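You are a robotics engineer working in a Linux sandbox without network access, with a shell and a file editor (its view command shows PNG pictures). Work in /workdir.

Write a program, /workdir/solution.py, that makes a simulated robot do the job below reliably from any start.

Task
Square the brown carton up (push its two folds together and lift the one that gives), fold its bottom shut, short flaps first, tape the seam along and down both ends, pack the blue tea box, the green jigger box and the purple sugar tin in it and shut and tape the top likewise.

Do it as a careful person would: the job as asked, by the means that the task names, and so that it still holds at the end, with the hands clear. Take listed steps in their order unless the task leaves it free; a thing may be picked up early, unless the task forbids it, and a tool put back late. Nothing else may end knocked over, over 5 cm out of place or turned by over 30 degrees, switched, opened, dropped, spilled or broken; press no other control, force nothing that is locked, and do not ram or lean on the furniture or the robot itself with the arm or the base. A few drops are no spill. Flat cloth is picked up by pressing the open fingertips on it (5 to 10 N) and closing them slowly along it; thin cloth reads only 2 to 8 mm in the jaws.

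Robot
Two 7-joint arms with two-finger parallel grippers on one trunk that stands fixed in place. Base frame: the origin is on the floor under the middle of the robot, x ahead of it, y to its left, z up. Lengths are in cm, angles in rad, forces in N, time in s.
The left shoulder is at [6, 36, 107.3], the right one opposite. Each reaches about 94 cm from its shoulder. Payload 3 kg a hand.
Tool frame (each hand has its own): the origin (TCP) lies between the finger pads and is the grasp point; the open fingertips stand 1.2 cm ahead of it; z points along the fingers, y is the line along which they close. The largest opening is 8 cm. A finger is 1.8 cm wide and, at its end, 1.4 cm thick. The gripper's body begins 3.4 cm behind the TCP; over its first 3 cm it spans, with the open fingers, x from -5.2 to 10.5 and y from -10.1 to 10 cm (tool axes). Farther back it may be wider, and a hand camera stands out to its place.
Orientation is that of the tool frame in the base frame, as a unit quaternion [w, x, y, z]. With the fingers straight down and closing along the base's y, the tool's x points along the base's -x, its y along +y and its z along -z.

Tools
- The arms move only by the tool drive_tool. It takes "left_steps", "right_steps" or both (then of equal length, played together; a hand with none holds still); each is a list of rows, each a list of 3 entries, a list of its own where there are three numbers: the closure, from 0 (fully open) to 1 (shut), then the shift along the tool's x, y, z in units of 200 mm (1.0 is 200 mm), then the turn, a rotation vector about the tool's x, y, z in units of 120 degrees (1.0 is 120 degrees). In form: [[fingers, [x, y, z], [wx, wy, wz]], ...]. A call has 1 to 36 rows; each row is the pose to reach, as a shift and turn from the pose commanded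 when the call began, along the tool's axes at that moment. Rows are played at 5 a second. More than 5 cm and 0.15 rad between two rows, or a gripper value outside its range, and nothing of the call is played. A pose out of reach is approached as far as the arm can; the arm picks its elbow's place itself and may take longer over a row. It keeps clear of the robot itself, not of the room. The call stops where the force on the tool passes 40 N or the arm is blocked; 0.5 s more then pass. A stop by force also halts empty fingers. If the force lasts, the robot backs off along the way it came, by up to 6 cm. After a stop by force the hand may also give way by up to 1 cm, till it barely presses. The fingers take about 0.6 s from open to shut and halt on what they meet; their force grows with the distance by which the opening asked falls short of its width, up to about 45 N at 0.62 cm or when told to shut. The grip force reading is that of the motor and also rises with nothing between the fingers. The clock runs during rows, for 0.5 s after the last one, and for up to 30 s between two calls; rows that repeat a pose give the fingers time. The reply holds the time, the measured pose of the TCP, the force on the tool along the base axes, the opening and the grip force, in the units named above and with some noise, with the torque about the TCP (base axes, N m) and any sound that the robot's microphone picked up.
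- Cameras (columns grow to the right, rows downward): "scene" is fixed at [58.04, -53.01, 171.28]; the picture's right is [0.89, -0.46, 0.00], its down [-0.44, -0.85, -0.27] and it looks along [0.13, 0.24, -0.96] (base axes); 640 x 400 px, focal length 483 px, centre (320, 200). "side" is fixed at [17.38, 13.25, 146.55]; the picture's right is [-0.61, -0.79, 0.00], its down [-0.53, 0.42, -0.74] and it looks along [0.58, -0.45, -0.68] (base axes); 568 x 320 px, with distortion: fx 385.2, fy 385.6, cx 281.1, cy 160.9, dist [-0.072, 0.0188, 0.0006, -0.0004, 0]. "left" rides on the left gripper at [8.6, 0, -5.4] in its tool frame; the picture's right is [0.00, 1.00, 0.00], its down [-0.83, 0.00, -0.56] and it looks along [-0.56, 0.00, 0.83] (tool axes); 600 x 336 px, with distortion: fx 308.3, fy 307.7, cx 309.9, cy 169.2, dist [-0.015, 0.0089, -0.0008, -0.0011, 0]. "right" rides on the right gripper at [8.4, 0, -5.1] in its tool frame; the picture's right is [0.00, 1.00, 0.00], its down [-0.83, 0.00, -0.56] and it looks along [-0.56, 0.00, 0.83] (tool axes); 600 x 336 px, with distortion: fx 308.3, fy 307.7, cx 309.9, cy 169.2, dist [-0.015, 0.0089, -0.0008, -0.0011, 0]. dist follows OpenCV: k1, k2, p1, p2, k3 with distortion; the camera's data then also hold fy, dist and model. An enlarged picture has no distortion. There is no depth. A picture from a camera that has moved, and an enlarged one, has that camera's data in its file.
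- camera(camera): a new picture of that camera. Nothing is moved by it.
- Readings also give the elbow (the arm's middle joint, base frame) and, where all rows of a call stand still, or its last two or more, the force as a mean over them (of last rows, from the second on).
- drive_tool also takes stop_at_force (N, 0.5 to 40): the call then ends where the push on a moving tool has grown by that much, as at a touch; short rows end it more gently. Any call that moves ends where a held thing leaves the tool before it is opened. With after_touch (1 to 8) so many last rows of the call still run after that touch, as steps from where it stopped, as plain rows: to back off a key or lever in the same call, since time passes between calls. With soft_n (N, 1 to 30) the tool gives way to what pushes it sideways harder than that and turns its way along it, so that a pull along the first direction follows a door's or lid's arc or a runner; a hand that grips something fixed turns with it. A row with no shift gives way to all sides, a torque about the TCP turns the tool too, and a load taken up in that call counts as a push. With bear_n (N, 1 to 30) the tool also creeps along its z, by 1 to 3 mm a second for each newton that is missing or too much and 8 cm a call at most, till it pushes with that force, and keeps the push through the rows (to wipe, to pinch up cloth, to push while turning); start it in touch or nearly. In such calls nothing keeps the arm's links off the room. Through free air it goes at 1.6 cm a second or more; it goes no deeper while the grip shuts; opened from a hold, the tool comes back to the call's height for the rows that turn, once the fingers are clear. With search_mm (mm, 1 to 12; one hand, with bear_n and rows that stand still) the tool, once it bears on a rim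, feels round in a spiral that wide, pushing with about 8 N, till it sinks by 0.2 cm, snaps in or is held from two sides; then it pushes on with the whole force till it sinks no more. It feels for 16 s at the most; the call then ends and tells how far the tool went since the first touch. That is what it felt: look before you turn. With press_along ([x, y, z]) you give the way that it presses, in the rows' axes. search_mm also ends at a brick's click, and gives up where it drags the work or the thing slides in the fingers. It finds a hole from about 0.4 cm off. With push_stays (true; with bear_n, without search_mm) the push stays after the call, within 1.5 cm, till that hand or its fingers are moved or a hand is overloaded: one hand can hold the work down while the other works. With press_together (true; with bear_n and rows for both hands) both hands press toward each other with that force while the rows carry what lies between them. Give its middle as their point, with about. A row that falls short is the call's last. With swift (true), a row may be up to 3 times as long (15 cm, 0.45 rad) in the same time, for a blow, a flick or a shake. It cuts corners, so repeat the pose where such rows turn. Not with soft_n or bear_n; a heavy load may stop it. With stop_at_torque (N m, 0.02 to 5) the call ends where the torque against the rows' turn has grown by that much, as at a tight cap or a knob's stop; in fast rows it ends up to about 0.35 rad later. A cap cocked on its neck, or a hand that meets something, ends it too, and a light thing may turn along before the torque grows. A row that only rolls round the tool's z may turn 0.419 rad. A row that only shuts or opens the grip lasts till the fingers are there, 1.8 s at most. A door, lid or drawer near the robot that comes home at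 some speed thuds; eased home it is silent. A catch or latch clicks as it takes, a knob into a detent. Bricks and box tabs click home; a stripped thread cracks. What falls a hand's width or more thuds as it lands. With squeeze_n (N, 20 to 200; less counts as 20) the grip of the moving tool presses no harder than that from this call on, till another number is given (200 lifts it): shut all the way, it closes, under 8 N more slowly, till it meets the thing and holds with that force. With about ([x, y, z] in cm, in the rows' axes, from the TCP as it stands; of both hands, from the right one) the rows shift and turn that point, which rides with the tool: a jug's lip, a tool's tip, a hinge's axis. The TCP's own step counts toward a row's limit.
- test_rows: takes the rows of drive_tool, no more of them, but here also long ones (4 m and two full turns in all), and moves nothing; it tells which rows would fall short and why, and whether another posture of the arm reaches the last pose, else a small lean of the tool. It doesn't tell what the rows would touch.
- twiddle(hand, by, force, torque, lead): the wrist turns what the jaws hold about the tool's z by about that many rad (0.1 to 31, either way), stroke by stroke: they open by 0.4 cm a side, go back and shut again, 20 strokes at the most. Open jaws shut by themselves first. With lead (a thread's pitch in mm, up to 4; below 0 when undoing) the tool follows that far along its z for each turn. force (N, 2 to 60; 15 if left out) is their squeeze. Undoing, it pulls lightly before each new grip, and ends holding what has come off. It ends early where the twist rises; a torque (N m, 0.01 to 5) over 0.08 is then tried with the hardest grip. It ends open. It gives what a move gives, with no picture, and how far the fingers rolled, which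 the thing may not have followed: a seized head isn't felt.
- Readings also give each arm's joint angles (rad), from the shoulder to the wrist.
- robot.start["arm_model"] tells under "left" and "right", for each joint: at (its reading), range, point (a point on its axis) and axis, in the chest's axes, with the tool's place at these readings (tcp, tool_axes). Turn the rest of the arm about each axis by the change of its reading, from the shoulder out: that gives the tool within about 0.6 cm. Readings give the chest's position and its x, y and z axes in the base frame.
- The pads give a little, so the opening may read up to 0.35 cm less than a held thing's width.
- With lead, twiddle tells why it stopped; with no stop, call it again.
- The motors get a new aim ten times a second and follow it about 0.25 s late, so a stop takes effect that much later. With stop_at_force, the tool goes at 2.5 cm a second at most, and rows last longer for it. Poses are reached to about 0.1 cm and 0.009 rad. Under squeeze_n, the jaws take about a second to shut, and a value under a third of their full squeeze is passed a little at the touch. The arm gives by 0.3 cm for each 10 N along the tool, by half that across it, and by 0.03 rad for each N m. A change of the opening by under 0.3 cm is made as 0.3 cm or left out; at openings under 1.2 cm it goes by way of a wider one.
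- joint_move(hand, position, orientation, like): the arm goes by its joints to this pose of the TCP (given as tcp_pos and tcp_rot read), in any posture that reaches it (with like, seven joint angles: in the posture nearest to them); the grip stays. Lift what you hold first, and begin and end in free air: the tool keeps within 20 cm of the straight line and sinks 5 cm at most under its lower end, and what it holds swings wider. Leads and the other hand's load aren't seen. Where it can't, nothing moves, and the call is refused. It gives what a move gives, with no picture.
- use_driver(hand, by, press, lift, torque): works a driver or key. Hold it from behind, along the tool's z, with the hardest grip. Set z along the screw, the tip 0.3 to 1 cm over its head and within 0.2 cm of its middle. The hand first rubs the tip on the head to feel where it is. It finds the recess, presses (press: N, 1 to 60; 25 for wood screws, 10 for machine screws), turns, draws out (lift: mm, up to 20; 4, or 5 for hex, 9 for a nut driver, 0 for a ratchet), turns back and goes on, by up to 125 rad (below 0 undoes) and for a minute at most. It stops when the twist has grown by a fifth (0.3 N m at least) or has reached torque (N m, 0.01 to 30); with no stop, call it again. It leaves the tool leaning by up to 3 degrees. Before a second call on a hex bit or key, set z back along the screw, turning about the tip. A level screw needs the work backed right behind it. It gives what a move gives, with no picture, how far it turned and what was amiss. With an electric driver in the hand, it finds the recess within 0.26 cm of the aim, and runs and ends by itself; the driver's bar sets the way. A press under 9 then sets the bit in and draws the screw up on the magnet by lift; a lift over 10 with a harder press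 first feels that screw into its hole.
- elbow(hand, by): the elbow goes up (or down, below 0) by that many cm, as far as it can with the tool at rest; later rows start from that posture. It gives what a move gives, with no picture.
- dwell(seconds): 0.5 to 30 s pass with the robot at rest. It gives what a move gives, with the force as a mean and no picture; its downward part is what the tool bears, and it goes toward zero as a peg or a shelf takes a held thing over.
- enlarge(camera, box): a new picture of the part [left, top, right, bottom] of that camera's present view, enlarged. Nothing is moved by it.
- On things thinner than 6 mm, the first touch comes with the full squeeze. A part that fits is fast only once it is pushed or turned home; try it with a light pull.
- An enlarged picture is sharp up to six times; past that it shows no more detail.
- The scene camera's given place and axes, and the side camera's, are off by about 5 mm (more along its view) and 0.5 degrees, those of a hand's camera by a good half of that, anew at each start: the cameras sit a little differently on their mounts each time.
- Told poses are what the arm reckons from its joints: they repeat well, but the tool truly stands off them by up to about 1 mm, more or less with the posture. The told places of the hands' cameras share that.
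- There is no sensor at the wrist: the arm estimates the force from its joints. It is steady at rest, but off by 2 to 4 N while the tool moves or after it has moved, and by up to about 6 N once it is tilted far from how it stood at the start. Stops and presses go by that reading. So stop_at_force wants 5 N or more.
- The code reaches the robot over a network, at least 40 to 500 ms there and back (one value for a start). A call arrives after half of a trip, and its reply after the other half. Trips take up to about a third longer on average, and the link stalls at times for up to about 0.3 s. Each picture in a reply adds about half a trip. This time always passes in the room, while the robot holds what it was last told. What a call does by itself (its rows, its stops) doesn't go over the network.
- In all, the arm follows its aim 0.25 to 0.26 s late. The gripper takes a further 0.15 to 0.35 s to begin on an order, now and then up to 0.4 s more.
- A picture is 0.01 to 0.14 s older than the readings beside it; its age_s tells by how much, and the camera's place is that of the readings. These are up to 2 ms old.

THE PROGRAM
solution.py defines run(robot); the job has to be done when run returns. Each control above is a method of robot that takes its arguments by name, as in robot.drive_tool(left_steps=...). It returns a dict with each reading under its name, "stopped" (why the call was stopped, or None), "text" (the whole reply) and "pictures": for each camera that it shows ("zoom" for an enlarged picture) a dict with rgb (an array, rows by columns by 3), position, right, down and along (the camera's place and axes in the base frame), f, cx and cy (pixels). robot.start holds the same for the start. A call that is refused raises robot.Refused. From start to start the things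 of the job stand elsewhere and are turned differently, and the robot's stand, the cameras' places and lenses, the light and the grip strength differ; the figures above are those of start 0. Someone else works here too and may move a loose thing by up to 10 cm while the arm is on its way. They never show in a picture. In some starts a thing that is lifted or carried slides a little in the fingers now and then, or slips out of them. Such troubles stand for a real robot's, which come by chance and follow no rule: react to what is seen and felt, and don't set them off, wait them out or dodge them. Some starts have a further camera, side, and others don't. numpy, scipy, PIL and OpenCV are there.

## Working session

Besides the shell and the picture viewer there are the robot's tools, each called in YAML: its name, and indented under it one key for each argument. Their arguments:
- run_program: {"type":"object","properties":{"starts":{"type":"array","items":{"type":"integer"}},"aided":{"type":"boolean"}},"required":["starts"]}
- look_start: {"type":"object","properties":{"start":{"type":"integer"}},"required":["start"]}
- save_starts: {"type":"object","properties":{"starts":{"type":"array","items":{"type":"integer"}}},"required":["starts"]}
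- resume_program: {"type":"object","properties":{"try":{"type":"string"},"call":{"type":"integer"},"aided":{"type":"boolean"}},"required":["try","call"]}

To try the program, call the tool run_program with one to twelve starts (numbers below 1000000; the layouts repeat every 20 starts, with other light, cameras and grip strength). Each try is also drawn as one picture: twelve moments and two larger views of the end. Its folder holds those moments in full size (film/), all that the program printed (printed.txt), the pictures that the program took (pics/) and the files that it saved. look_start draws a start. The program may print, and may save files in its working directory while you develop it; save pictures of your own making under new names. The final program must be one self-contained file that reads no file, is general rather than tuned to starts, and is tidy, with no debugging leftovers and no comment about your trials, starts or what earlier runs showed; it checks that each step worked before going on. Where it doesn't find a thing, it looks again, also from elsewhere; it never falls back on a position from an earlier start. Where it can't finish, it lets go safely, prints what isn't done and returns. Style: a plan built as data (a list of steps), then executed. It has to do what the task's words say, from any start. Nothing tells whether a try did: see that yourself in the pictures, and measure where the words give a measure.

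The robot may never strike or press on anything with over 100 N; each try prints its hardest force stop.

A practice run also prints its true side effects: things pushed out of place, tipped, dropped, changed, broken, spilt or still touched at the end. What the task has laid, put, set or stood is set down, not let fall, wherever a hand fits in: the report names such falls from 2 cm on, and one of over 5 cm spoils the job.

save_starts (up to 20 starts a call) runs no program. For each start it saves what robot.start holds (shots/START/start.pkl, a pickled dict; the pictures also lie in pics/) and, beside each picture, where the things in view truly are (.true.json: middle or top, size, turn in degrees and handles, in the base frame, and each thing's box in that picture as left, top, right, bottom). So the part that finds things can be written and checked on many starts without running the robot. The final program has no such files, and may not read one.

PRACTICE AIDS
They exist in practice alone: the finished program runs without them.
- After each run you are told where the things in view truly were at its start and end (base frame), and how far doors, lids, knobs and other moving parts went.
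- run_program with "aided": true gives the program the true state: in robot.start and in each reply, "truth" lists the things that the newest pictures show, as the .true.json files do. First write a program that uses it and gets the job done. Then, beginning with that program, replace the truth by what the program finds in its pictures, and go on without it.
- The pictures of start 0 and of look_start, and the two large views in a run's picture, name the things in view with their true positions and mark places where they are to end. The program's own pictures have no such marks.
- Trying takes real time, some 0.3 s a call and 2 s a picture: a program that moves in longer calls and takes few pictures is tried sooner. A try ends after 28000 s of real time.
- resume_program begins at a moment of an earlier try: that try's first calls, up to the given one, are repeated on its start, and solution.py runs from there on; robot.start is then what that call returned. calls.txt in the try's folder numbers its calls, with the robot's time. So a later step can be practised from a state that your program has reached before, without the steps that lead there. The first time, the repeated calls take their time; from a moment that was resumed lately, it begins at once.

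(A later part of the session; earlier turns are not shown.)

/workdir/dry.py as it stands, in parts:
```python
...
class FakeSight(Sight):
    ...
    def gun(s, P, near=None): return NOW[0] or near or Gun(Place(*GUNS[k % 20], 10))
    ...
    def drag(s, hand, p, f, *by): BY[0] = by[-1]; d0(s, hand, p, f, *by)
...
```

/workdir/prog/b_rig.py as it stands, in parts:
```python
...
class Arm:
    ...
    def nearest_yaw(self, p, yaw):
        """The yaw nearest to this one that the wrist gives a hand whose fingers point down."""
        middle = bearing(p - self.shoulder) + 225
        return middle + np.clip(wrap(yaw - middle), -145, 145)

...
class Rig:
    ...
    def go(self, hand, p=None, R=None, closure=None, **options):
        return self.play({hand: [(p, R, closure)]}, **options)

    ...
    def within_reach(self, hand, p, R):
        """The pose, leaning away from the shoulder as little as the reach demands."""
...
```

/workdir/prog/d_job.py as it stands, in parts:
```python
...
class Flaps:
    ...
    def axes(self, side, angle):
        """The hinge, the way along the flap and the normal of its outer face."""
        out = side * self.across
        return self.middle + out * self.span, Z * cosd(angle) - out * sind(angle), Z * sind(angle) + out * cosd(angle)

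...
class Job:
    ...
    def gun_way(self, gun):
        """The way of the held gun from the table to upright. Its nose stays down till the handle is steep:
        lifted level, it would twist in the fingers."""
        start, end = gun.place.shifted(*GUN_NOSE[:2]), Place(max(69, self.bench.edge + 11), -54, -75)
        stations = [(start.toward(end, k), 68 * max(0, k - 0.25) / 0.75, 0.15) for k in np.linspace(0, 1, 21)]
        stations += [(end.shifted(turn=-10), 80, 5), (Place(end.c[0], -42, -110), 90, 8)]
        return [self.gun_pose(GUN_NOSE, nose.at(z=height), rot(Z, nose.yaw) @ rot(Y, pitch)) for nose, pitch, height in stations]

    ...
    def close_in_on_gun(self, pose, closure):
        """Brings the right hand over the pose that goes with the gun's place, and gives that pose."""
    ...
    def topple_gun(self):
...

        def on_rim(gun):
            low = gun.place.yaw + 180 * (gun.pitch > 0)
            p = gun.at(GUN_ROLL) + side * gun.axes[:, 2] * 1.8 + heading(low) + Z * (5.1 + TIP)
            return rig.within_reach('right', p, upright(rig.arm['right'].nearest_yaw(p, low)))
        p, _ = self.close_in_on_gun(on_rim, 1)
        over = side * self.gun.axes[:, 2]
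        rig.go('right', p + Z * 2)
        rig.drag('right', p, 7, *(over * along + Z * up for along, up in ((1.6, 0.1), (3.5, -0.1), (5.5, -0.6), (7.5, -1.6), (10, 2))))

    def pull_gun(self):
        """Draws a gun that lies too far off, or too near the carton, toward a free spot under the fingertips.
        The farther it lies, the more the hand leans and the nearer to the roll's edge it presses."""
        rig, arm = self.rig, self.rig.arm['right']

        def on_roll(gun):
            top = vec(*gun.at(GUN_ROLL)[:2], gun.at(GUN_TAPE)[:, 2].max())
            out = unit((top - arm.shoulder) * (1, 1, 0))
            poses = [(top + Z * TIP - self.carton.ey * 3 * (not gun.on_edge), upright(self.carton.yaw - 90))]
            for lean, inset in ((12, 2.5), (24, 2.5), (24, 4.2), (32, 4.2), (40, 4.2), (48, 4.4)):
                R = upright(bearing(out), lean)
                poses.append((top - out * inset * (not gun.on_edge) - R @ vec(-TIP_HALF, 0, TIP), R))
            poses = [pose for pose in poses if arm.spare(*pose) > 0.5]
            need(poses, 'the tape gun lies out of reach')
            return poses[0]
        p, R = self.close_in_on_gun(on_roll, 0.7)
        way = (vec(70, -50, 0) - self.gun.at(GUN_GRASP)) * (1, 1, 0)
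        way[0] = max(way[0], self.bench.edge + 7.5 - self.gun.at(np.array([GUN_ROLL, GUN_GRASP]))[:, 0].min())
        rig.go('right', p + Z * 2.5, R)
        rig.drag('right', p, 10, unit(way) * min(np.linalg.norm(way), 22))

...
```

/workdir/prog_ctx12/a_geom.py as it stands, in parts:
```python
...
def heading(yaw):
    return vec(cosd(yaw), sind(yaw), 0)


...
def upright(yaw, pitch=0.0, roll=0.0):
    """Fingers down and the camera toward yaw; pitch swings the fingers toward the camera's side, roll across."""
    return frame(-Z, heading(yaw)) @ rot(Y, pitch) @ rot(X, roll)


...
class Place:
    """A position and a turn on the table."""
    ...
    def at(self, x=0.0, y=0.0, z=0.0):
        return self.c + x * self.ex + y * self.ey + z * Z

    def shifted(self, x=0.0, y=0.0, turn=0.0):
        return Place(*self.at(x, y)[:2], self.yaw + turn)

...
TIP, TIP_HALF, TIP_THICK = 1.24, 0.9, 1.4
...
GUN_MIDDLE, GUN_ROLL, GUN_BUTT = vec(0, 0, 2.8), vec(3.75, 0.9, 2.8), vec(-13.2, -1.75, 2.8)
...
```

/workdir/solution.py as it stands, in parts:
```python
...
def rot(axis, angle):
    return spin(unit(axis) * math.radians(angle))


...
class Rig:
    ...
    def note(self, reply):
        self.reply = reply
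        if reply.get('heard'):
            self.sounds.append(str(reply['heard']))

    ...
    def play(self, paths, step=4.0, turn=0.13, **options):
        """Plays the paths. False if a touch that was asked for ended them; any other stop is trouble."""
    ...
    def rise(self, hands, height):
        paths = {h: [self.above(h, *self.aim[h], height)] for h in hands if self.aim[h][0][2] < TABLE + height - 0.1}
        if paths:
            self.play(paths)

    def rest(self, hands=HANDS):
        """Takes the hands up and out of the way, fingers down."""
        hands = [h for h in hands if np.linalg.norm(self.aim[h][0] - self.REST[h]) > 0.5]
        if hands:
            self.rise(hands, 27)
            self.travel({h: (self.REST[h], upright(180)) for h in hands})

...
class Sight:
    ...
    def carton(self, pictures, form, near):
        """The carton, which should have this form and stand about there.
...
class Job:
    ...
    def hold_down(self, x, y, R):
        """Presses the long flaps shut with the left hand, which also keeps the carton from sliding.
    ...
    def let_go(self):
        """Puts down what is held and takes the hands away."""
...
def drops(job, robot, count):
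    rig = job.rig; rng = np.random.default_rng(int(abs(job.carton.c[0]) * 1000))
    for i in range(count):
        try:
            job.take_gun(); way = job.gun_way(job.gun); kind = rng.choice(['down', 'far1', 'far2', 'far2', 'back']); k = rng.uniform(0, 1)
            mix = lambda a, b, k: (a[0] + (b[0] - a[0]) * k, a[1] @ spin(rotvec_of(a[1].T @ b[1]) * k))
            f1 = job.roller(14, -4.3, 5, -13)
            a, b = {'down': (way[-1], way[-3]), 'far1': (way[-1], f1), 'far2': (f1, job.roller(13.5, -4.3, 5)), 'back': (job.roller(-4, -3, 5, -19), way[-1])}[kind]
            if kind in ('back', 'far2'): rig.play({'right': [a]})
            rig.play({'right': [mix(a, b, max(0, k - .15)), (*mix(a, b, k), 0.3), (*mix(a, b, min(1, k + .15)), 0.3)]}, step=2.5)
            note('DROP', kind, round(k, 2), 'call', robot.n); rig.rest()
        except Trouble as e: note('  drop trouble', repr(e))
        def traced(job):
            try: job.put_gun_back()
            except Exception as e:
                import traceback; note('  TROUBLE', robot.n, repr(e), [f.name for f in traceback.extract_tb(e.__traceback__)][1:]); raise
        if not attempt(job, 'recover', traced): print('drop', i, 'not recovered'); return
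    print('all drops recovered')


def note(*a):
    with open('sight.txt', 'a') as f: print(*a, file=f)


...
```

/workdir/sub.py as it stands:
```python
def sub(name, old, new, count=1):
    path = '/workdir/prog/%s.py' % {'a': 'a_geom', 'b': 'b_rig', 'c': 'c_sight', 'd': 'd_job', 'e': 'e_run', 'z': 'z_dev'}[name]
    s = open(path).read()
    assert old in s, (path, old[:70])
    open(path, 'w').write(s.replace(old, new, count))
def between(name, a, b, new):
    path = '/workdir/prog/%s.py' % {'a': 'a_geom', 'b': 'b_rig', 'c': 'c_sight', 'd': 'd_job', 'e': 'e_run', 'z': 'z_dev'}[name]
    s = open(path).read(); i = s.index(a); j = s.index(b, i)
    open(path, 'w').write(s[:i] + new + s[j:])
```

```bash
cd /workdir && python3 - <<'EOF'
from sub import *
sub('d', "Place(max(69, self.bench.edge + 11), -54, -75)", "Place(max(69, self.bench.edge + 10), -53, -92)")
sub('d', "(end.shifted(turn=-10), 80, 5)", "(end.shifted(turn=-8), 80, 5)")
between('d', "        def on_rim(gun):", "    def pull_gun(self):", '''        def on_rim(gun):
            low, over = gun.place.yaw + 180 * (gun.pitch > 0), side * gun.axes[:, 2]
            p = gun.at(GUN_ROLL) + over * 1.8 + heading(low) + Z * (5.1 + TIP)
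            _, R = rig.within_reach('right', p + over * 9, upright(rig.arm['right'].nearest_yaw(p, low)))
            return rig.within_reach('right', p, R)
        p, _ = self.close_in_on_gun(on_rim, 1)
        arc = ((1.6, 0.1), (3.5, -0.1), (5.5, -0.6), (7.5, -1.6), (9, 0))
        rig.go('right', p + Z * 2)
        rig.drag('right', p, 7, *(side * self.gun.axes[:, 2] * along + Z * up for along, up in arc))

''')
EOF
(python3 dry.py 0 15 2 13 > /tmp/d1.txt 2>&1; python3 dry.py gun edge=62.5 > /tmp/d2.txt 2>&1 ) & timeout 550 python3 dry.py gun | cut -c1-220 | tail -40; wait; cat /tmp/d1.txt /tmp/d2.txt | cut -c1-200
```

```text
(90, 6.5) 94 -28 10 the tape gun lies out of reach ['pull_gun', 'close_in_on_gun', 'close_in'] 
(90, 6.5) 92 -10 10 the tape gun lies out of reach ['pull_gun', 'close_in_on_gun', 'close_in'] 
(90, 6.5) 92 -10 70 the tape gun lies out of reach ['pull_gun', 'close_in_on_gun', 'close_in'] 
(-90, 21.5) 94 -28 10 the tape gun lies out of reach ['pull_gun', 'close_in_on_gun', 'close_in'] 
(-90, 21.5) 92 -10 -50 the tape gun lies out of reach ['pull_gun', 'close_in_on_gun', 'close_in'] 
(-90, 21.5) 92 -10 10 the tape gun lies out of reach ['pull_gun', 'close_in_on_gun', 'close_in'] 
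(-90, 21.5) 92 -10 70 the tape gun lies out of reach ['pull_gun', 'close_in_on_gun', 'close_in'] 
(-90, -48.5) 92 -10 10 the tape gun lies out of reach ['pull_gun', 'close_in_on_gun', 'close_in'] 
8 of 240
START 0
  calls 317 rows 2687
START 15
  7 tape the bottom: spare -0.2 right 839
  16 fold the top's s: spare 0.1 right 543
  18 tape the top: spare -0.2 right 839
  calls 329 rows 2901
START 2
  calls 303 rows 2642
START 13
  calls 289 rows 2495
(90, 6.5) 94 -28 10 the tape gun lies out of reach ['pull_gun', 'close_in_on_gun', 'close_in'] 
(90, 6.5) 92 -10 10 the tape gun lies out of reach ['pull_gun', 'close_in_on_gun', 'close_in'] 
(90, 6.5) 92 -10 70 the tape gun lies out of reach ['pull_gun', 'close_in_on_gun', 'close_in'] 
(-90, 21.5) 94 -28 10 the tape gun lies out of reach ['pull_gun', 'close_in_on_gun', 'close_in'] 
(-90, 21.5) 92 -10 -50 the tape gun lies out of reach ['pull_gun', 'close_in_on_gun', 'close_in'] 
(-90, 21.5) 92 -10 10 the tape gun lies out of reach ['pull_gun', 'close_in_on_gun', 'close_in'] 
(-90, 21.5) 92 -10 70 the tape gun lies out of reach ['pull_gun', 'close_in_on_gun', 'close_in'] 
(-90, -48.5) 92 -10 10 the tape gun lies out of reach ['pull_gun', 'close_in_on_gun', 'close_in'] 
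8 of 240
```

```bash
cd /workdir && python3 - <<'EOF'
from sub import *
sub('d', "self.bench.edge + 10), -53, -92)", "self.bench.edge + 9), -53, -92)")
sub('z', "            if kind in ('back', 'far2'): rig.play({'right': [a]})\n", '''            if kind[:3] == 'far':
                R = rot(job.carton.ey, -12) @ upright(job.carton.yaw + 180); rig.rise(['left'], job.top + 10); job.hold_down(-7, 0, R)
            if kind in ('back', 'far2'): rig.play({'right': [a]})
''')
sub('z', "'call', robot.n); rig.rest()", "'call', robot.n); job.let_go()")
sub('z', "except Trouble as e: note('  drop trouble', repr(e))", "except Trouble as e: note('  drop trouble', repr(e)); job.let_go()")
EOF
./build last=8 drops=4 && python3 -m pyflakes solution.py | head
```

```text
python3.13: No module named pyflakes
```

run_program:
  starts: [100,102,103,105,107,111,113,115,117,119]
  aided: true

```text
start 100: the program ran to its end; ended at 1473 s after 799 calls; force stops 0; side effects: none; picture: runs/082_start100/film.png
truly, at the start (base frame, cm): brown carton middle [75.2, -37.3, 74.2], turned -153.0 degrees; blue tea box middle [61.9, -17.6, 76.1], turned 49.0 degrees; brown carton inside top [73.2, -33.4, 80.8], turned -153.0 degrees; green jigger box middle [68.7, 5.0, 76.1], turned -145.0 degrees; purple sugar tin middle [86.6, -13.1, 76.0], turned 132.0 degrees; brown carton back bottom flap middle [59.8, -35.7, 75.0], turned to 0.0 degrees (shut 90.0, open 0.0); brown carton right bottom flap middle [57.3, -37.4, 74.4], turned to -0.0 degrees (shut 90.0, open 0.0); brown carton back wall middle [63.6, -43.2, 75.0], turned to 178.0 degrees (shut 90.0, open 0.0); brown carton right wall middle [60.9, -44.6, 74.4], turned to 2.0 degrees (shut 90.0, open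 0.0); brown carton right top flap middle [64.5, -51.7, 74.4], turned to -0.0 degrees (shut 90.0, open 0.0); brown carton back top flap middle [67.4, -50.7, 75.0], turned to 0.0 degrees (shut 90.0, open 0.0); brown carton front bottom flap middle [71.4, -29.9, 74.2], turned to 0.0 degrees (shut 90.0, open 0.0); brown carton left bottom flap middle [74.3, -28.8, 74.8], turned to 0.0 degrees (shut 90.0, open 0.0); brown carton left wall middle [77.9, -36.0, 74.8], turned to 2.0 degrees (shut 90.0, open 0.0); brown carton front top flap middle [79.0, -44.8, 74.2], turned to 0.0 degrees (shut 90.0, open 0.0); brown carton left top flap middle [81.5, -43.1, 74.8], turned to 0.0 degrees (shut 90.0, open 0.0)
truly, at the end (base frame, cm): brown carton middle [63.8, -15.0, 85.6], turned -19.0 degrees; blue tea box middle [70.0, 25.0, 76.1], turned 90.0 degrees; brown carton inside top [66.0, -8.7, 90.1], turned -19.0 degrees; green jigger box middle [60.0, 25.0, 76.1], turned -89.0 degrees; purple sugar tin middle [79.9, 25.0, 76.0], turned -137.0 degrees; brown carton left wall middle [57.2, -5.7, 85.6], turned to 87.0 degrees (shut 90.0, open 0.0); brown carton left bottom flap middle [60.2, -6.9, 90.3], turned to 90.7 degrees (shut 90.0, open 0.0); brown carton front bottom flap middle [64.9, -11.9, 90.7], turned to 90.3 degrees (shut 90.0, open 0.0); brown carton back bottom flap middle [67.7, -5.8, 90.7], turned to 90.4 degrees (shut 90.0, open 0.0); brown carton back wall middle [68.8, -2.6, 85.6], turned to 93.0 degrees (shut 90.0, open 0.0)
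truly, parts that move: brown carton back bottom flap turns from 90 (shut) to 0 (open) degrees: 0 at the start, 0 to 90.5 on the way, 90.4 at the end; brown carton right bottom flap turns from 90 (shut) to 0 (open) degrees: -0 at the start, -0 to 153.2 on the way, 92.6 at the end; brown carton back wall turns from 90 (shut) to 0 (open) degrees: 178 at the start, 45 to 178 on the way, 93 at the end; brown carton right wall turns from 90 (shut) to 0 (open) degrees: 2 at the start, 2 to 135 on the way, 87 at the end; brown carton right top flap turns from 90 (shut) to 0 (open) degrees: -0 at the start, -0 to 1.3 on the way, 1.3 at the end; brown carton back top flap turns from 90 (shut) to 0 (open) degrees: 0 at the start, -0.4 to 1 on the way, 0.1 at the end; brown carton front bottom flap turns from 90 (shut) to 0 (open) degrees: 0 at the start, 0 to 90.4 on the way, 90.3 at the end; brown carton left bottom flap turns from 90 (shut) to 0 (open) degrees: 0 at the start, 0 to 149 on the way, 90.7 at the end
all drops recovered

start 102: the program ran to its end; ended at 1504 s after 839 calls; force stops 0; side effects: none; picture: runs/082_start102/film.png
truly, at the start (base frame, cm): brown carton middle [67.5, -24.5, 74.2], turned -83.0 degrees; blue tea box middle [86.3, 6.5, 76.1], turned -134.0 degrees; brown carton inside top [63.0, -25.0, 80.8], turned -83.0 degrees; green jigger box middle [74.1, 1.0, 76.1], turned -15.0 degrees; purple sugar tin middle [88.2, -6.2, 76.0], turned -175.0 degrees; brown carton left bottom flap middle [59.2, -22.4, 74.8], turned to 0.0 degrees (shut 90.0, open 0.0); brown carton front bottom flap middle [59.1, -25.4, 74.2], turned to 0.0 degrees (shut 90.0, open 0.0); brown carton back bottom flap middle [60.6, -38.3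, 75.0], turned to 0.0 degrees (shut 90.0, open 0.0); brown carton left wall middle [67.1, -21.5, 74.8], turned to 2.0 degrees (shut 90.0, open 0.0); brown carton back wall middle [68.9, -37.4, 75.0], turned to 178.0 degrees (shut 90.0, open 0.0); brown carton left top flap middle [75.1, -20.6, 74.8], turned to 0.0 degrees (shut 90.0, open 0.0); brown carton front top flap middle [75.8, -23.5, 74.2], turned to 0.0 degrees (shut 90.0, open 0.0); brown carton back top flap middle [77.3, -36.4, 75.0], turned to 0.0 degrees (shut 90.0, open 0.0); folded lilac t-shirt middle [80.5, 49.9, 77.1], turned -89.0 degrees
truly, at the end (base frame, cm): brown carton middle [64.8, -14.5, 85.6], turned -19.0 degrees; blue tea box middle [61.1, 25.3, 76.1], turned -90.0 degrees; brown carton inside top [67.0, -8.2, 90.1], turned -19.0 degrees; green jigger box middle [71.3, 25.4, 76.1], turned -90.0 degrees; purple sugar tin middle [81.1, 25.4, 76.0], turned -84.0 degrees; brown carton left wall middle [58.1, -5.1, 85.6], turned to 87.0 degrees (shut 90.0, open 0.0); brown carton left bottom flap middle [61.2, -6.3, 90.3], turned to 90.5 degrees (shut 90.0, open 0.0); brown carton front bottom flap middle [65.9, -11.3, 90.7], turned to 90.4 degrees (shut 90.0, open 0.0); brown carton back bottom flap middle [68.7, -5.2, 90.7], turned to 90.4 degrees (shut 90.0, open 0.0); brown carton back wall middle [69.7, -2.0, 85.6], turned to 93.0 degrees (shut 90.0, open 0.0)
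truly, parts that move: brown carton left bottom flap turns from 90 (shut) to 0 (open) degrees: 0 at the start, 0 to 149.3 on the way, 90.5 at the end; brown carton front bottom flap turns from 90 (shut) to 0 (open) degrees: 0 at the start, -0.2 to 90.4 on the way, 90.4 at the end; brown carton back bottom flap turns from 90 (shut) to 0 (open) degrees: 0 at the start, 0 to 90.4 on the way, 90.4 at the end; brown carton left wall turns from 90 (shut) to 0 (open) degrees: 2 at the start, 2 to 135 on the way, 87 at the end; brown carton back wall turns from 90 (shut) to 0 (open) degrees: 178 at the start, 45 to 178 on the way, 93 at the end; brown carton left top flap turns from 90 (shut) to 0 (open) degrees: 0 at the start, 0 to 0 on the way, -0 at the end; brown carton front top flap turns from 90 (shut) to 0 (open) degrees: 0 at the start, 0 to 1.9 on the way, 1.3 at the end; brown carton back top flap turns from 90 (shut) to 0 (open) degrees: 0 at the start, -0.4 to 1.1 on the way, 0.2 at the end
recover: a move was stopped: stopped in row 5 (right hand): the held thing left the tool; the commanded pose is now the measured one
all drops recovered

start 103: the program ran to its end; ended at 1917 s after 976 calls; force stops 0; side effects: none; picture: runs/082_start103/film.png
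truly, at the start (base frame, cm): brown carton middle [78.3, -17.6, 74.2], turned -119.0 degrees; blue tea box middle [59.2, -7.5, 76.1], turned -88.0 degrees; brown carton inside top [74.4, -15.4, 80.8], turned -119.0 degrees; green jigger box middle [66.6, 7.3, 76.1], turned 47.0 degrees; purple sugar tin middle [77.0, 0.7, 76.0], turned -156.0 degrees; brown carton back bottom flap middle [64.7, -24.9, 75.0], turned to 0.0 degrees (shut 90.0, open 0.0); brown carton right bottom flap middle [63.6, -27.7, 74.4], turned to -0.0 degrees (shut 90.0, open 0.0); brown carton back wall middle [72.0, -28.9, 75.0], turned to 178.0 degrees (shut 90.0, open 0.0); brown carton right wall middle [70.5, -31.6, 74.4], turned to 2.0 degrees (shut 90.0, open 0.0); brown carton front bottom flap middle [71.0, -13.5, 74.2], turned to 0.0 degrees (shut 90.0, open 0.0); brown carton left bottom flap middle [72.8, -11.1, 74.8], turned to 0.0 degrees (shut 90.0, open 0.0); brown carton right top flap middle [77.5, -35.5, 74.4], turned to -0.0 degrees (shut 90.0, open 0.0); brown carton back top flap middle [79.3, -33.0, 75.0], turned to 0.0 degrees (shut 90.0, open 0.0)
truly, at the end (base frame, cm): brown carton middle [63.9, -15.2, 85.6], turned -20.0 degrees; blue tea box middle [80.0, 25.3, 76.1], turned -90.0 degrees; brown carton inside top [66.1, -8.9, 90.1], turned -20.0 degrees; green jigger box middle [60.0, 25.2, 76.1], turned 90.0 degrees; purple sugar tin middle [70.0, 25.2, 76.0], turned -66.0 degrees; brown carton left wall middle [57.4, -5.7, 85.6], turned to 87.0 degrees (shut 90.0, open 0.0); brown carton front bottom flap middle [65.0, -12.1, 90.7], turned to 90.3 degrees (shut 90.0, open 0.0); brown carton left bottom flap middle [60.4, -7.0, 90.3], turned to 90.7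 degrees (shut 90.0, open 0.0); brown carton back bottom flap middle [67.9, -6.0, 90.7], turned to 90.4 degrees (shut 90.0, open 0.0)
truly, parts that move: brown carton back bottom flap turns from 90 (shut) to 0 (open) degrees: 0 at the start, 0 to 90.4 on the way, 90.4 at the end; brown carton right bottom flap turns from 90 (shut) to 0 (open) degrees: -0 at the start, -0 to 151.5 on the way, 91.6 at the end; brown carton back wall turns from 90 (shut) to 0 (open) degrees: 178 at the start, 45 to 178 on the way, 93 at the end; brown carton right wall turns from 90 (shut) to 0 (open) degrees: 2 at the start, 2 to 135 on the way, 87 at the end; brown carton front bottom flap turns from 90 (shut) to 0 (open) degrees: 0 at the start, 0 to 90.4 on the way, 90.3 at the end; brown carton left bottom flap turns from 90 (shut) to 0 (open) degrees: 0 at the start, 0 to 150.1 on the way, 90.7 at the end; brown carton right top flap turns from 90 (shut) to 0 (open) degrees: -0 at the start, -0 to 1.3 on the way, 1.3 at the end; brown carton back top flap turns from 90 (shut) to 0 (open) degrees: 0 at the start, -0.9 to 0.8 on the way, -0.7 at the end
recover: the tape gun does not stay where it is seen
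all drops recovered

start 105: the program ran to its end; ended at 1428 s after 843 calls; force stops 0; side effects: none; picture: runs/082_start105/film.png
truly, at the start (base frame, cm): brown carton middle [72.1, -28.5, 74.2], turned -100.0 degrees; blue tea box middle [65.9, -5.7, 76.1], turned 112.0 degrees; brown carton inside top [67.7, -27.7, 80.8], turned -100.0 degrees; green jigger box middle [86.4, -13.1, 76.1], turned -57.0 degrees; purple sugar tin middle [80.1, -0.3, 76.0], turned 7.0 degrees; brown carton back bottom flap middle [61.6, -39.8, 75.0], turned to 0.0 degrees (shut 90.0, open 0.0); brown carton front bottom flap middle [63.8, -27.0, 74.2], turned to 0.0 degrees (shut 90.0, open 0.0); brown carton left bottom flap middle [64.7, -24.1, 74.8], turned to 0.0 degrees (shut 90.0, open 0.0); brown carton back wall middle [69.9, -41.3, 75.0], turned to 178.0 degrees (shut 90.0, open 0.0); brown carton left wall middle [72.6, -25.5, 74.8], turned to 2.0 degrees (shut 90.0, open 0.0)
truly, at the end (base frame, cm): brown carton middle [64.0, -15.2, 85.6], turned -20.0 degrees; blue tea box middle [70.0, 24.9, 76.1], turned 90.0 degrees; brown carton inside top [66.3, -8.9, 90.1], turned -20.0 degrees; green jigger box middle [79.9, 25.0, 76.1], turned -90.0 degrees; purple sugar tin middle [60.0, 24.8, 76.0], turned 97.0 degrees; brown carton left wall middle [57.6, -5.6, 85.6], turned to 87.0 degrees (shut 90.0, open 0.0); brown carton left bottom flap middle [60.6, -6.9, 90.2], turned to 92.2 degrees (shut 90.0, open 0.0); brown carton front bottom flap middle [65.2, -12.0, 90.7], turned to 90.3 degrees (shut 90.0, open 0.0); brown carton back bottom flap middle [68.1, -6.0, 90.7], turned to 90.3 degrees (shut 90.0, open 0.0)
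truly, parts that move: brown carton back bottom flap turns from 90 (shut) to 0 (open) degrees: 0 at the start, 0 to 90.4 on the way, 90.3 at the end; brown carton front bottom flap turns from 90 (shut) to 0 (open) degrees: 0 at the start, -0.1 to 90.4 on the way, 90.3 at the end; brown carton left bottom flap turns from 90 (shut) to 0 (open) degrees: 0 at the start, 0 to 152.8 on the way, 92.2 at the end; brown carton back wall turns from 90 (shut) to 0 (open) degrees: 178 at the start, 45 to 178 on the way, 93 at the end; brown carton left wall turns from 90 (shut) to 0 (open) degrees: 2 at the start, 2 to 135 on the way, 87 at the end; brown carton left top flap turns from 90 (shut) to 0 (open) degrees: 0 at the start, 0 to 0 on the way, 0 at the end; brown carton front top flap turns from 90 (shut) to 0 (open) degrees: 0 at the start, 0 to 1.2 on the way, 0.5 at the end; brown carton back top flap turns from 90 (shut) to 0 (open) degrees: 0 at the start, 0 to 1.4 on the way, 0.5 at the end
step 1 call 35 ['hover', 'travel', 'play', 'need']
set the things aside: a move was stopped: stopped in row 4 (left hand): the held thing left the tool; the commanded pose is now the measured one
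letting go: the blue tea box is not in the fingers
all drops recovered

start 107: the program ran to its end; ended at 1472 s after 826 calls; force stops 1, the hardest at 40 N; side effects: none; picture: runs/082_start107/film.png
truly, at the start (base frame, cm): brown carton middle [65.2, -26.4, 74.2], turned -83.0 degrees; blue tea box middle [75.6, -5.7, 76.1], turned 95.0 degrees; brown carton inside top [60.8, -27.0, 80.8], turned -83.0 degrees; green jigger box middle [76.8, 15.2, 76.1], turned 19.0 degrees; purple sugar tin middle [66.3, 5.7, 76.0], turned 94.0 degrees; brown carton back bottom flap middle [58.6, -40.4, 75.0], turned to 0.0 degrees (shut 90.0, open 0.0); brown carton back wall middle [66.9, -39.3, 75.0], turned to 178.0 degrees (shut 90.0, open 0.0); brown carton front bottom flap middle [56.9, -27.5, 74.2], turned to 0.0 degrees (shut 90.0, open 0.0); brown carton left bottom flap middle [56.9, -24.5, 74.8], turned to 0.0 degrees (shut 90.0, open 0.0); brown carton back top flap middle [75.2, -38.2, 75.0], turned to 0.0 degrees (shut 90.0, open 0.0); brown carton left wall middle [64.9, -23.4, 74.8], turned to 2.0 degrees (shut 90.0, open 0.0); brown carton front top flap middle [73.6, -25.3, 74.2], turned to 0.0 degrees (shut 90.0, open 0.0); brown carton left top flap middle [72.8, -22.4, 74.8], turned to 0.0 degrees (shut 90.0, open 0.0); teal tape gun middle [75.0, -65.1, 76.9], turned 10.0 degrees
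truly, at the end (base frame, cm): brown carton middle [64.1, -2.2, 85.6], turned -20.0 degrees; blue tea box middle [79.9, 25.1, 76.1], turned 91.0 degrees; brown carton inside top [66.3, 4.1, 90.1], turned -20.0 degrees; green jigger box middle [59.9, 24.9, 76.1], turned 90.0 degrees; purple sugar tin middle [69.9, 24.6, 76.0], turned -177.0 degrees; brown carton left bottom flap middle [60.5, 6.0, 90.3], turned to 90.0 degrees (shut 90.0, open 0.0); brown carton left wall middle [57.5, 7.3, 85.6], turned to 87.0 degrees (shut 90.0, open 0.0); brown carton back bottom flap middle [68.0, 7.0, 90.7], turned to 90.3 degrees (shut 90.0, open 0.0); brown carton back wall middle [69.1, 10.2, 85.6], turned to 93.0 degrees (shut 90.0, open 0.0); brown carton front bottom flap middle [65.2, 0.9, 90.7], turned to 90.3 degrees (shut 90.0, open 0.0); brown carton left top flap middle [57.5, 7.3, 77.7], turned to 0.0 degrees (shut 90.0, open 0.0); brown carton right bottom flap middle [72.7, 2.0, 90.3], turned to 90.0 degrees (shut 90.0, open 0.0); brown carton back top flap middle [69.1, 10.1, 77.3], turned to 0.5 degrees (shut 90.0, open 0.0)
truly, parts that move: brown carton back bottom flap turns from 90 (shut) to 0 (open) degrees: 0 at the start, 0 to 90.4 on the way, 90.3 at the end; brown carton back wall turns from 90 (shut) to 0 (open) degrees: 178 at the start, 45 to 178 on the way, 93 at the end; brown carton front bottom flap turns from 90 (shut) to 0 (open) degrees: 0 at the start, -0.3 to 90.4 on the way, 90.3 at the end; brown carton left bottom flap turns from 90 (shut) to 0 (open) degrees: 0 at the start, 0 to 148.4 on the way, 90 at the end; brown carton back top flap turns from 90 (shut) to 0 (open) degrees: 0 at the start, -0.2 to 2 on the way, 0.5 at the end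; brown carton left wall turns from 90 (shut) to 0 (open) degrees: 2 at the start, 2 to 135 on the way, 87 at the end; brown carton front top flap turns from 90 (shut) to 0 (open) degrees: 0 at the start, -0.5 to 1.5 on the way, 0.8 at the end; brown carton left top flap turns from 90 (shut) to 0 (open) degrees: 0 at the start, 0 to 0 on the way, 0 at the end
recover: a move was stopped: stopped in row 2 (right hand): the force on the tool passed its limit at 40 N (the readings are from after the stop); the commanded pose is now the measured one
all drops recovered

start 111: the program ran to its end; ended at 2178 s after 1228 calls; force stops 0; side effects: none; picture: runs/082_start111/film.png
truly, at the start (base frame, cm): brown carton middle [68.4, -25.7, 74.2], turned 47.0 degrees; blue tea box middle [66.3, -1.5, 76.1], turned 49.0 degrees; brown carton inside top [71.7, -28.7, 80.8], turned 47.0 degrees; green jigger box middle [72.6, 16.7, 76.1], turned -67.0 degrees; purple sugar tin middle [83.6, 6.4, 76.0], turned -66.0 degrees; brown carton left wall middle [66.4, -27.9, 74.8], turned to 2.0 degrees (shut 90.0, open 0.0); brown carton left top flap middle [60.5, -22.5, 74.8], turned to 0.0 degrees (shut 90.0, open 0.0); brown carton left bottom flap middle [72.3, -33.3, 74.8], turned to 0.0 degrees (shut 90.0, open 0.0); brown carton front top flap middle [62.2, -20.0, 74.2], turned to 0.0 degrees (shut 90.0, open 0.0); brown carton front bottom flap middle [74.6, -31.4, 74.2], turned to 0.0 degrees (shut 90.0, open 0.0); brown carton back wall middle [77.2, -16.1, 75.0], turned to 178.0 degrees (shut 90.0, open 0.0); brown carton back top flap middle [71.0, -10.5, 75.0], turned to 0.0 degrees (shut 90.0, open 0.0); teal tape gun middle [75.0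, -60.1, 76.9], turned 10.0 degrees; brown carton back bottom flap middle [83.4, -21.8, 75.0], turned to 0.0 degrees (shut 90.0, open 0.0); folded lilac t-shirt middle [75.5, 59.9, 77.1], turned -89.0 degrees; folded lilac t-shirt middle [74.6, 60.2, 75.0], turned -91.0 degrees
truly, at the end (base frame, cm): brown carton middle [64.1, -15.6, 85.6], turned -20.0 degrees; blue tea box middle [80.0, 24.9, 76.1], turned 90.0 degrees; brown carton inside top [66.4, -9.3, 90.1], turned -20.0 degrees; green jigger box middle [60.0, 24.9, 76.1], turned -90.0 degrees; purple sugar tin middle [70.0, 24.9, 76.0], turned 41.0 degrees; teal tape gun middle [72.3, -31.1, 78.9], turned -106.0 degrees; brown carton front bottom flap middle [65.2, -12.5, 90.7], turned to 90.3 degrees (shut 90.0, open 0.0); brown carton left wall middle [57.6, -6.1, 85.6], turned to 87.0 degrees (shut 90.0, open 0.0); brown carton left bottom flap middle [60.6, -7.4, 90.3], turned to 90.1 degrees (shut 90.0, open 0.0)
truly, parts that move: brown carton left wall turns from 90 (shut) to 0 (open) degrees: 2 at the start, 2 to 135 on the way, 87 at the end; brown carton left top flap turns from 90 (shut) to 0 (open) degrees: 0 at the start, 0 to 0.5 on the way, 0.4 at the end; brown carton left bottom flap turns from 90 (shut) to 0 (open) degrees: 0 at the start, 0 to 148.9 on the way, 90.1 at the end; brown carton front top flap turns from 90 (shut) to 0 (open) degrees: 0 at the start, 0 to 0.9 on the way, 0.7 at the end; brown carton front bottom flap turns from 90 (shut) to 0 (open) degrees: 0 at the start, -0.1 to 90.4 on the way, 90.3 at the end; brown carton back wall turns from 90 (shut) to 0 (open) degrees: 178 at the start, 45 to 178 on the way, 93 at the end; brown carton back top flap turns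 from 90 (shut) to 0 (open) degrees: 0 at the start, 0 to 0.9 on the way, 0.8 at the end; brown carton back bottom flap turns from 90 (shut) to 0 (open) degrees: 0 at the start, 0 to 90.4 on the way, 90.4 at the end
step 1 call 18 ['hover', 'travel', 'play', 'need']
set the things aside: a move was stopped: stopped in row 4 (left hand): the held thing left the tool; the commanded pose is now the measured one
letting go: the green jigger box is not in the fingers
step 1 call 59 ['hover', 'travel', 'play', 'need']
set the things aside: a move was stopped: stopped in row 3 (left hand): the held thing left the tool; the commanded pose is now the measured one
letting go: the purple sugar tin is not in the fingers
step 1 call 97 ['hover', 'travel', 'play', 'need']
set the things aside: a move was stopped: stopped in row 7 (left hand): the held thing left the tool; the commanded pose is now the measured one
letting go: the blue tea box is not in the fingers
recover: the tape gun does not stay where it is seen
recover: the tape gun does not stay where it is seen
recover: the tape gun is not to be seen
recover: the tape gun is not to be seen
recover: the tape gun is not to be seen
recover: the tape gun is not to be seen
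recover: the tape gun is not to be seen
recover: the tape gun is not to be seen
drop 1 not recovered

start 113: the program ran to its end; ended at 1495 s after 838 calls; force stops 0; side effects: kit tape gun on the floor; picture: runs/082_start113/film.png
truly, at the start (base frame, cm): brown carton middle [68.8, -19.4, 74.2], turned -73.0 degrees; blue tea box middle [85.7, -0.5, 76.1], turned 37.0 degrees; brown carton inside top [64.5, -20.7, 80.8], turned -73.0 degrees; green jigger box middle [73.2, 10.2, 76.1], turned -4.0 degrees; purple sugar tin middle [87.5, 18.5, 76.0], turned -33.0 degrees; brown carton front bottom flap middle [60.7, -21.8, 74.2], turned to 0.0 degrees (shut 90.0, open 0.0); brown carton left bottom flap middle [60.2, -18.8, 74.8], turned to 0.0 degrees (shut 90.0, open 0.0); brown carton back bottom flap middle [64.5, -34.2, 75.0], turned to 0.0 degrees (shut 90.0, open 0.0); brown carton left wall middle [67.9, -16.5, 74.8], turned to 2.0 degrees (shut 90.0, open 0.0); brown carton back wall middle [72.5, -31.8, 75.0], turned to 178.0 degrees (shut 90.0, open 0.0); brown carton left top flap middle [75.5, -14.2, 74.8], turned to 0.0 degrees (shut 90.0, open 0.0); brown carton front top flap middle [76.8, -16.9, 74.2], turned to 0.0 degrees (shut 90.0, open 0.0); brown carton back top flap middle [80.6, -29.4, 75.0], turned to 0.0 degrees (shut 90.0, open 0.0)
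truly, at the end (base frame, cm): brown carton middle [65.1, -15.0, 85.6], turned -18.0 degrees; blue tea box middle [80.9, 25.1, 76.1], turned 90.0 degrees; brown carton inside top [67.1, -8.7, 90.1], turned -18.0 degrees; green jigger box middle [71.0, 25.2, 76.1], turned 90.0 degrees; purple sugar tin middle [61.0, 24.8, 76.0], turned 57.0 degrees; brown carton left wall middle [58.3, -5.7, 85.6], turned to 87.0 degrees (shut 90.0, open 0.0); brown carton left bottom flap middle [61.4, -6.9, 90.3], turned to 90.5 degrees (shut 90.0, open 0.0); brown carton front bottom flap middle [66.1, -11.8, 90.7], turned to 90.3 degrees (shut 90.0, open 0.0); brown carton back bottom flap middle [68.8, -5.7, 90.7], turned to 90.4 degrees (shut 90.0, open 0.0)
truly, parts that move: brown carton front bottom flap turns from 90 (shut) to 0 (open) degrees: 0 at the start, 0 to 90.4 on the way, 90.3 at the end; brown carton left bottom flap turns from 90 (shut) to 0 (open) degrees: 0 at the start, 0 to 149.7 on the way, 90.5 at the end; brown carton back bottom flap turns from 90 (shut) to 0 (open) degrees: 0 at the start, 0 to 90.4 on the way, 90.4 at the end; brown carton left wall turns from 90 (shut) to 0 (open) degrees: 2 at the start, 2 to 135 on the way, 87 at the end; brown carton back wall turns from 90 (shut) to 0 (open) degrees: 178 at the start, 45 to 178 on the way, 93 at the end; brown carton left top flap turns from 90 (shut) to 0 (open) degrees: 0 at the start, 0 to 0 on the way, 0 at the end; brown carton front top flap turns from 90 (shut) to 0 (open) degrees: 0 at the start, 0 to 1.4 on the way, 0.9 at the end; brown carton back top flap turns from 90 (shut) to 0 (open) degrees: 0 at the start, -0.3 to 0.7 on the way, 0.7 at the end
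recover: the tape gun is not to be seen
recover: the tape gun is not to be seen
recover: the tape gun is not to be seen
recover: the tape gun is not to be seen
recover: nothing is there to press on
recover: the tape gun is not to be seen
recover: the tape gun is not to be seen
recover: the tape gun is not to be seen
drop 1 not recovered

start 115: the program ran to its end; ended at 3874 s after 2682 calls; force stops 1, the hardest at 40 N; side effects: none; picture: runs/082_start115/film.png
truly, at the start (base frame, cm): brown carton middle [73.8, -23.4, 74.2], turned -97.0 degrees; blue tea box middle [77.0, -6.0, 76.1], turned -69.0 degrees; brown carton inside top [69.3, -22.8, 80.8], turned -97.0 degrees; green jigger box middle [88.0, -5.9, 76.1], turned 106.0 degrees; purple sugar tin middle [81.1, 13.5, 76.0], turned -109.0 degrees; brown carton back bottom flap middle [63.8, -35.2, 75.0], turned to 0.0 degrees (shut 90.0, open 0.0); brown carton right bottom flap middle [63.8, -38.2, 74.4], turned to -0.0 degrees (shut 90.0, open 0.0); brown carton front bottom flap middle [65.4, -22.3, 74.2], turned to 0.0 degrees (shut 90.0, open 0.0); brown carton left bottom flap middle [66.2, -19.4, 74.8], turned to 0.0 degrees (shut 90.0, open 0.0); brown carton back wall middle [72.1, -36.2, 75.0], turned to 178.0 degrees (shut 90.0, open 0.0); brown carton right wall middle [71.7, -39.3, 74.4], turned to 2.0 degrees (shut 90.0, open 0.0); brown carton left wall middle [74.1, -20.4, 74.8], turned to 2.0 degrees (shut 90.0, open 0.0); brown carton back top flap middle [80.4, -37.3, 75.0], turned to 0.0 degrees (shut 90.0, open 0.0)
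truly, at the end (base frame, cm): brown carton middle [69.2, -2.3, 85.6], turned -20.0 degrees; blue tea box middle [74.5, 24.7, 76.1], turned -90.0 degrees; brown carton inside top [71.5, 4.0, 90.1], turned -20.0 degrees; green jigger box middle [83.6, 25.1, 76.1], turned 90.0 degrees; purple sugar tin middle [65.6, 24.8, 76.0], turned -20.0 degrees; brown carton left wall middle [62.7, 7.2, 85.6], turned to 87.0 degrees (shut 90.0, open 0.0); brown carton left bottom flap middle [65.7, 5.9, 90.3], turned to 90.0 degrees (shut 90.0, open 0.0); brown carton back bottom flap middle [73.2, 6.9, 90.7], turned to 90.3 degrees (shut 90.0, open 0.0); brown carton left top flap middle [62.7, 7.2, 77.7], turned to 0.0 degrees (shut 90.0, open 0.0); brown carton back wall middle [74.3, 10.0, 85.6], turned to 93.0 degrees (shut 90.0, open 0.0); teal tape gun middle [74.1, -51.3, 76.9], turned 174.0 degrees; brown carton front bottom flap middle [70.3, 0.8, 90.7], turned to 90.3 degrees (shut 90.0, open 0.0); brown carton back top flap middle [74.3, 10.1, 77.3], turned to -0.4 degrees (shut 90.0, open 0.0)
truly, parts that move: brown carton back bottom flap turns from 90 (shut) to 0 (open) degrees: 0 at the start, 0 to 90.4 on the way, 90.3 at the end; brown carton right bottom flap turns from 90 (shut) to 0 (open) degrees: -0 at the start, -0 to 148 on the way, 90 at the end; brown carton front bottom flap turns from 90 (shut) to 0 (open) degrees: 0 at the start, -0.5 to 90.4 on the way, 90.3 at the end; brown carton left bottom flap turns from 90 (shut) to 0 (open) degrees: 0 at the start, 0 to 148.5 on the way, 90 at the end; brown carton back wall turns from 90 (shut) to 0 (open) degrees: 178 at the start, 45 to 178 on the way, 93 at the end; brown carton right wall turns from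 90 (shut) to 0 (open) degrees: 2 at the start, 2 to 135 on the way, 87 at the end; brown carton left wall turns from 90 (shut) to 0 (open) degrees: 2 at the start, 2 to 135 on the way, 87 at the end; brown carton back top flap turns from 90 (shut) to 0 (open) degrees: 0 at the start, -0.5 to 1 on the way, -0.4 at the end
step 7 call 327 ['tape_seam', 'search', 'need']
tape the bottom: the tape on the seam is not to be seen
step 7 call 441 ['tape_seam', 'search', 'need']
tape the bottom: the tape on the seam is not to be seen
step 7 call 555 ['tape_seam', 'search', 'need']
tape the bottom: the tape on the seam is not to be seen
step 7 call 603 ['tape_seam', 'lay_tape', 'bear', 'need']
tape the bottom: nothing is there to press on
letting go: a move was stopped: stopped in row 8 (right hand): the held thing left the tool; the commanded pose is now the measured one
step 7 call 831 ['tape_seam', 'search', 'need']
tape the bottom: the tape on the seam is not to be seen
step 7 call 945 ['tape_seam', 'search', 'need']
tape the bottom: the tape on the seam is not to be seen
step 7 call 1060 ['tape_seam', 'search', 'need']
tape the bottom: the tape on the seam is not to be seen
step 7 call 1175 ['tape_seam', 'search', 'need']
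tape the bottom: the tape on the seam is not to be seen
GAVE UP at 7
recover: a move was stopped: stopped in row 15 (right hand): the held thing left the tool; the commanded pose is now the measured one
recover: the tape gun does not come to lie on its side plate
recover: a move was stopped: stopped in row 2 (right hand): the force on the tool passed its limit at 40 N (the readings are from after the stop); the commanded pose is now the measured one
recover: the tape gun does not come to lie on its side plate
recover: the tape gun does not come to lie on its side plate
recover: the tape gun does not come to lie on its side plate
recover: the tape gun does not come to lie on its side plate
recover: the tape gun does not come to lie on its side plate
drop 0 not recovered

start 117: the program ran to its end; ended at 2916 s after 1394 calls; force stops 0; side effects: none; picture: runs/082_start117/film.png
truly, at the start (base frame, cm): brown carton middle [76.9, -24.0, 74.2], turned -84.0 degrees; blue tea box middle [70.4, 6.1, 76.1], turned -34.0 degrees; brown carton inside top [72.5, -24.4, 80.8], turned -84.0 degrees; green jigger box middle [67.0, -6.3, 76.1], turned -176.0 degrees; purple sugar tin middle [81.1, 4.3, 76.0], turned -90.0 degrees; brown carton back bottom flap middle [69.8, -37.7, 75.0], turned to 0.0 degrees (shut 90.0, open 0.0); brown carton front bottom flap middle [68.6, -24.8, 74.2], turned to 0.0 degrees (shut 90.0, open 0.0); brown carton left bottom flap middle [68.7, -21.8, 74.8], turned to 0.0 degrees (shut 90.0, open 0.0); brown carton right bottom flap middle [70.5, -40.7, 74.4], turned to -0.0 degrees (shut 90.0, open 0.0); brown carton back wall middle [78.2, -36.9, 75.0], turned to 178.0 degrees (shut 90.0, open 0.0); brown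 carton left wall middle [76.6, -21.0, 74.8], turned to 2.0 degrees (shut 90.0, open 0.0); folded lilac t-shirt middle [75.5, 54.9, 77.1], turned -89.0 degrees
truly, at the end (base frame, cm): brown carton middle [64.6, -15.4, 85.6], turned -18.0 degrees; blue tea box middle [60.0, 25.1, 76.1], turned -90.0 degrees; brown carton inside top [66.7, -9.1, 90.1], turned -18.0 degrees; green jigger box middle [80.0, 25.1, 76.1], turned -90.0 degrees; purple sugar tin middle [69.9, 25.1, 76.0], turned 0.0 degrees; brown carton left wall middle [57.8, -6.2, 85.6], turned to 87.0 degrees (shut 90.0, open 0.0); brown carton front bottom flap middle [65.6, -12.3, 90.7], turned to 90.4 degrees (shut 90.0, open 0.0); brown carton left bottom flap middle [60.9, -7.4, 90.3], turned to 90.2 degrees (shut 90.0, open 0.0); brown carton back bottom flap middle [68.4, -6.1, 90.7], turned to 90.4 degrees (shut 90.0, open 0.0)
truly, parts that move: brown carton back bottom flap turns from 90 (shut) to 0 (open) degrees: 0 at the start, 0 to 90.4 on the way, 90.4 at the end; brown carton front bottom flap turns from 90 (shut) to 0 (open) degrees: 0 at the start, -0.2 to 90.4 on the way, 90.4 at the end; brown carton left bottom flap turns from 90 (shut) to 0 (open) degrees: 0 at the start, 0 to 149.2 on the way, 90.2 at the end; brown carton right bottom flap turns from 90 (shut) to 0 (open) degrees: -0 at the start, -0 to 150.2 on the way, 90.8 at the end; brown carton back wall turns from 90 (shut) to 0 (open) degrees: 178 at the start, 45 to 178 on the way, 93 at the end; brown carton left wall turns from 90 (shut) to 0 (open) degrees: 2 at the start, 2 to 135 on the way, 87 at the end; brown carton left top flap turns from 90 (shut) to 0 (open) degrees: 0 at the start, 0 to 0 on the way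, 0 at the end; brown carton front top flap turns from 90 (shut) to 0 (open) degrees: 0 at the start, 0 to 2.1 on the way, 1.5 at the end
step 2 call 133 ['lay_out', 'drag', 'close_in_on_carton', 'close_in']
square the carton up: the carton does not stay where it is seen
recover: a move was stopped: stopped in row 18 (right hand): the held thing left the tool; the commanded pose is now the measured one
recover: a move was stopped: stopped in row 12 (right hand): the held thing left the tool; the commanded pose is now the measured one
recover: the tape gun is not to be seen
recover: the tape gun is not to be seen
recover: the tape gun is not to be seen
recover: the tape gun is not to be seen
recover: the tape gun is not to be seen
recover: the tape gun is not to be seen
recover: the tape gun is not to be seen
recover: the tape gun is not to be seen
drop 3 not recovered

start 119: the program ran to its end; ended at 1557 s after 777 calls; force stops 1, the hardest at 40 N; side effects: none; picture: runs/082_start119/film.png
truly, at the start (base frame, cm): brown carton middle [74.8, -17.2, 74.2], turned -140.0 degrees; blue tea box middle [64.1, 7.8, 76.1], turned 117.0 degrees; brown carton inside top [71.9, -13.8, 80.8], turned -140.0 degrees; green jigger box middle [76.0, 5.7, 76.1], turned 40.0 degrees; purple sugar tin middle [89.5, 7.0, 76.0], turned -50.0 degrees; brown carton right bottom flap middle [57.4, -21.4, 74.4], turned to -0.0 degrees (shut 90.0, open 0.0); brown carton right wall middle [62.6, -27.5, 74.4], turned to 2.0 degrees (shut 90.0, open 0.0); brown carton back bottom flap middle [59.5, -19.2, 75.0], turned to 0.0 degrees (shut 90.0, open 0.0); brown carton back wall middle [64.9, -25.6, 75.0], turned to 178.0 degrees (shut 90.0, open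 0.0); brown carton right top flap middle [67.8, -33.6, 74.4], turned to -0.0 degrees (shut 90.0, open 0.0); brown carton back top flap middle [70.3, -32.0, 75.0], turned to 0.0 degrees (shut 90.0, open 0.0); brown carton left bottom flap middle [71.9, -9.1, 74.8], turned to 0.0 degrees (shut 90.0, open 0.0); brown carton front bottom flap middle [69.4, -10.8, 74.2], turned to 0.0 degrees (shut 90.0, open 0.0); brown carton left wall middle [77.1, -15.2, 74.8], turned to 2.0 degrees (shut 90.0, open 0.0); brown carton front top flap middle [80.2, -23.5, 74.2], turned to 0.0 degrees (shut 90.0, open 0.0); brown carton left top flap middle [82.3, -21.3, 74.8], turned to 0.0 degrees (shut 90.0, open 0.0)
truly, at the end (base frame, cm): brown carton middle [65.1, -15.4, 85.6], turned -17.0 degrees; blue tea box middle [60.0, 25.0, 76.1], turned 90.0 degrees; brown carton inside top [67.0, -9.0, 90.1], turned -17.0 degrees; green jigger box middle [70.0, 25.0, 76.1], turned 90.0 degrees; purple sugar tin middle [79.9, 24.9, 76.0], turned 60.0 degrees; brown carton front bottom flap middle [66.0, -12.2, 90.7], turned to 90.3 degrees (shut 90.0, open 0.0); brown carton left wall middle [58.1, -6.2, 85.6], turned to 87.0 degrees (shut 90.0, open 0.0); brown carton left bottom flap middle [61.2, -7.4, 90.3], turned to 90.2 degrees (shut 90.0, open 0.0)
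truly, parts that move: brown carton right bottom flap turns from 90 (shut) to 0 (open) degrees: -0 at the start, -0 to 150.1 on the way, 90.8 at the end; brown carton right wall turns from 90 (shut) to 0 (open) degrees: 2 at the start, 2 to 135 on the way, 87 at the end; brown carton back bottom flap turns from 90 (shut) to 0 (open) degrees: 0 at the start, 0 to 90.4 on the way, 90.4 at the end; brown carton back wall turns from 90 (shut) to 0 (open) degrees: 178 at the start, 45 to 178 on the way, 93 at the end; brown carton right top flap turns from 90 (shut) to 0 (open) degrees: -0 at the start, -0.1 to 1.3 on the way, 1.3 at the end; brown carton back top flap turns from 90 (shut) to 0 (open) degrees: 0 at the start, -0.9 to 0.8 on the way, -0.5 at the end; brown carton left bottom flap turns from 90 (shut) to 0 (open) degrees: 0 at the start, 0 to 148.8 on the way, 90.2 at the end; brown carton front bottom flap turns from 90 (shut) to 0 (open) degrees: 0 at the start, -0.3 to 90.4 on the way, 90.3 at the end
recover: a move was stopped: stopped in row 11 (right hand): the held thing left the tool; the commanded pose is now the measured one
recover: a move was stopped: stopped in row 7 (right hand): the force on the tool passed its limit at 40 N (the readings are from after the stop); the commanded pose is now the measured one
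recover: a move was stopped: stopped in row 14 (right hand): the held thing left the tool; the commanded pose is now the measured one
recover: a move was stopped: stopped in row 10 (right hand): the held thing left the tool; the commanded pose is now the measured one
all drops recovered
```

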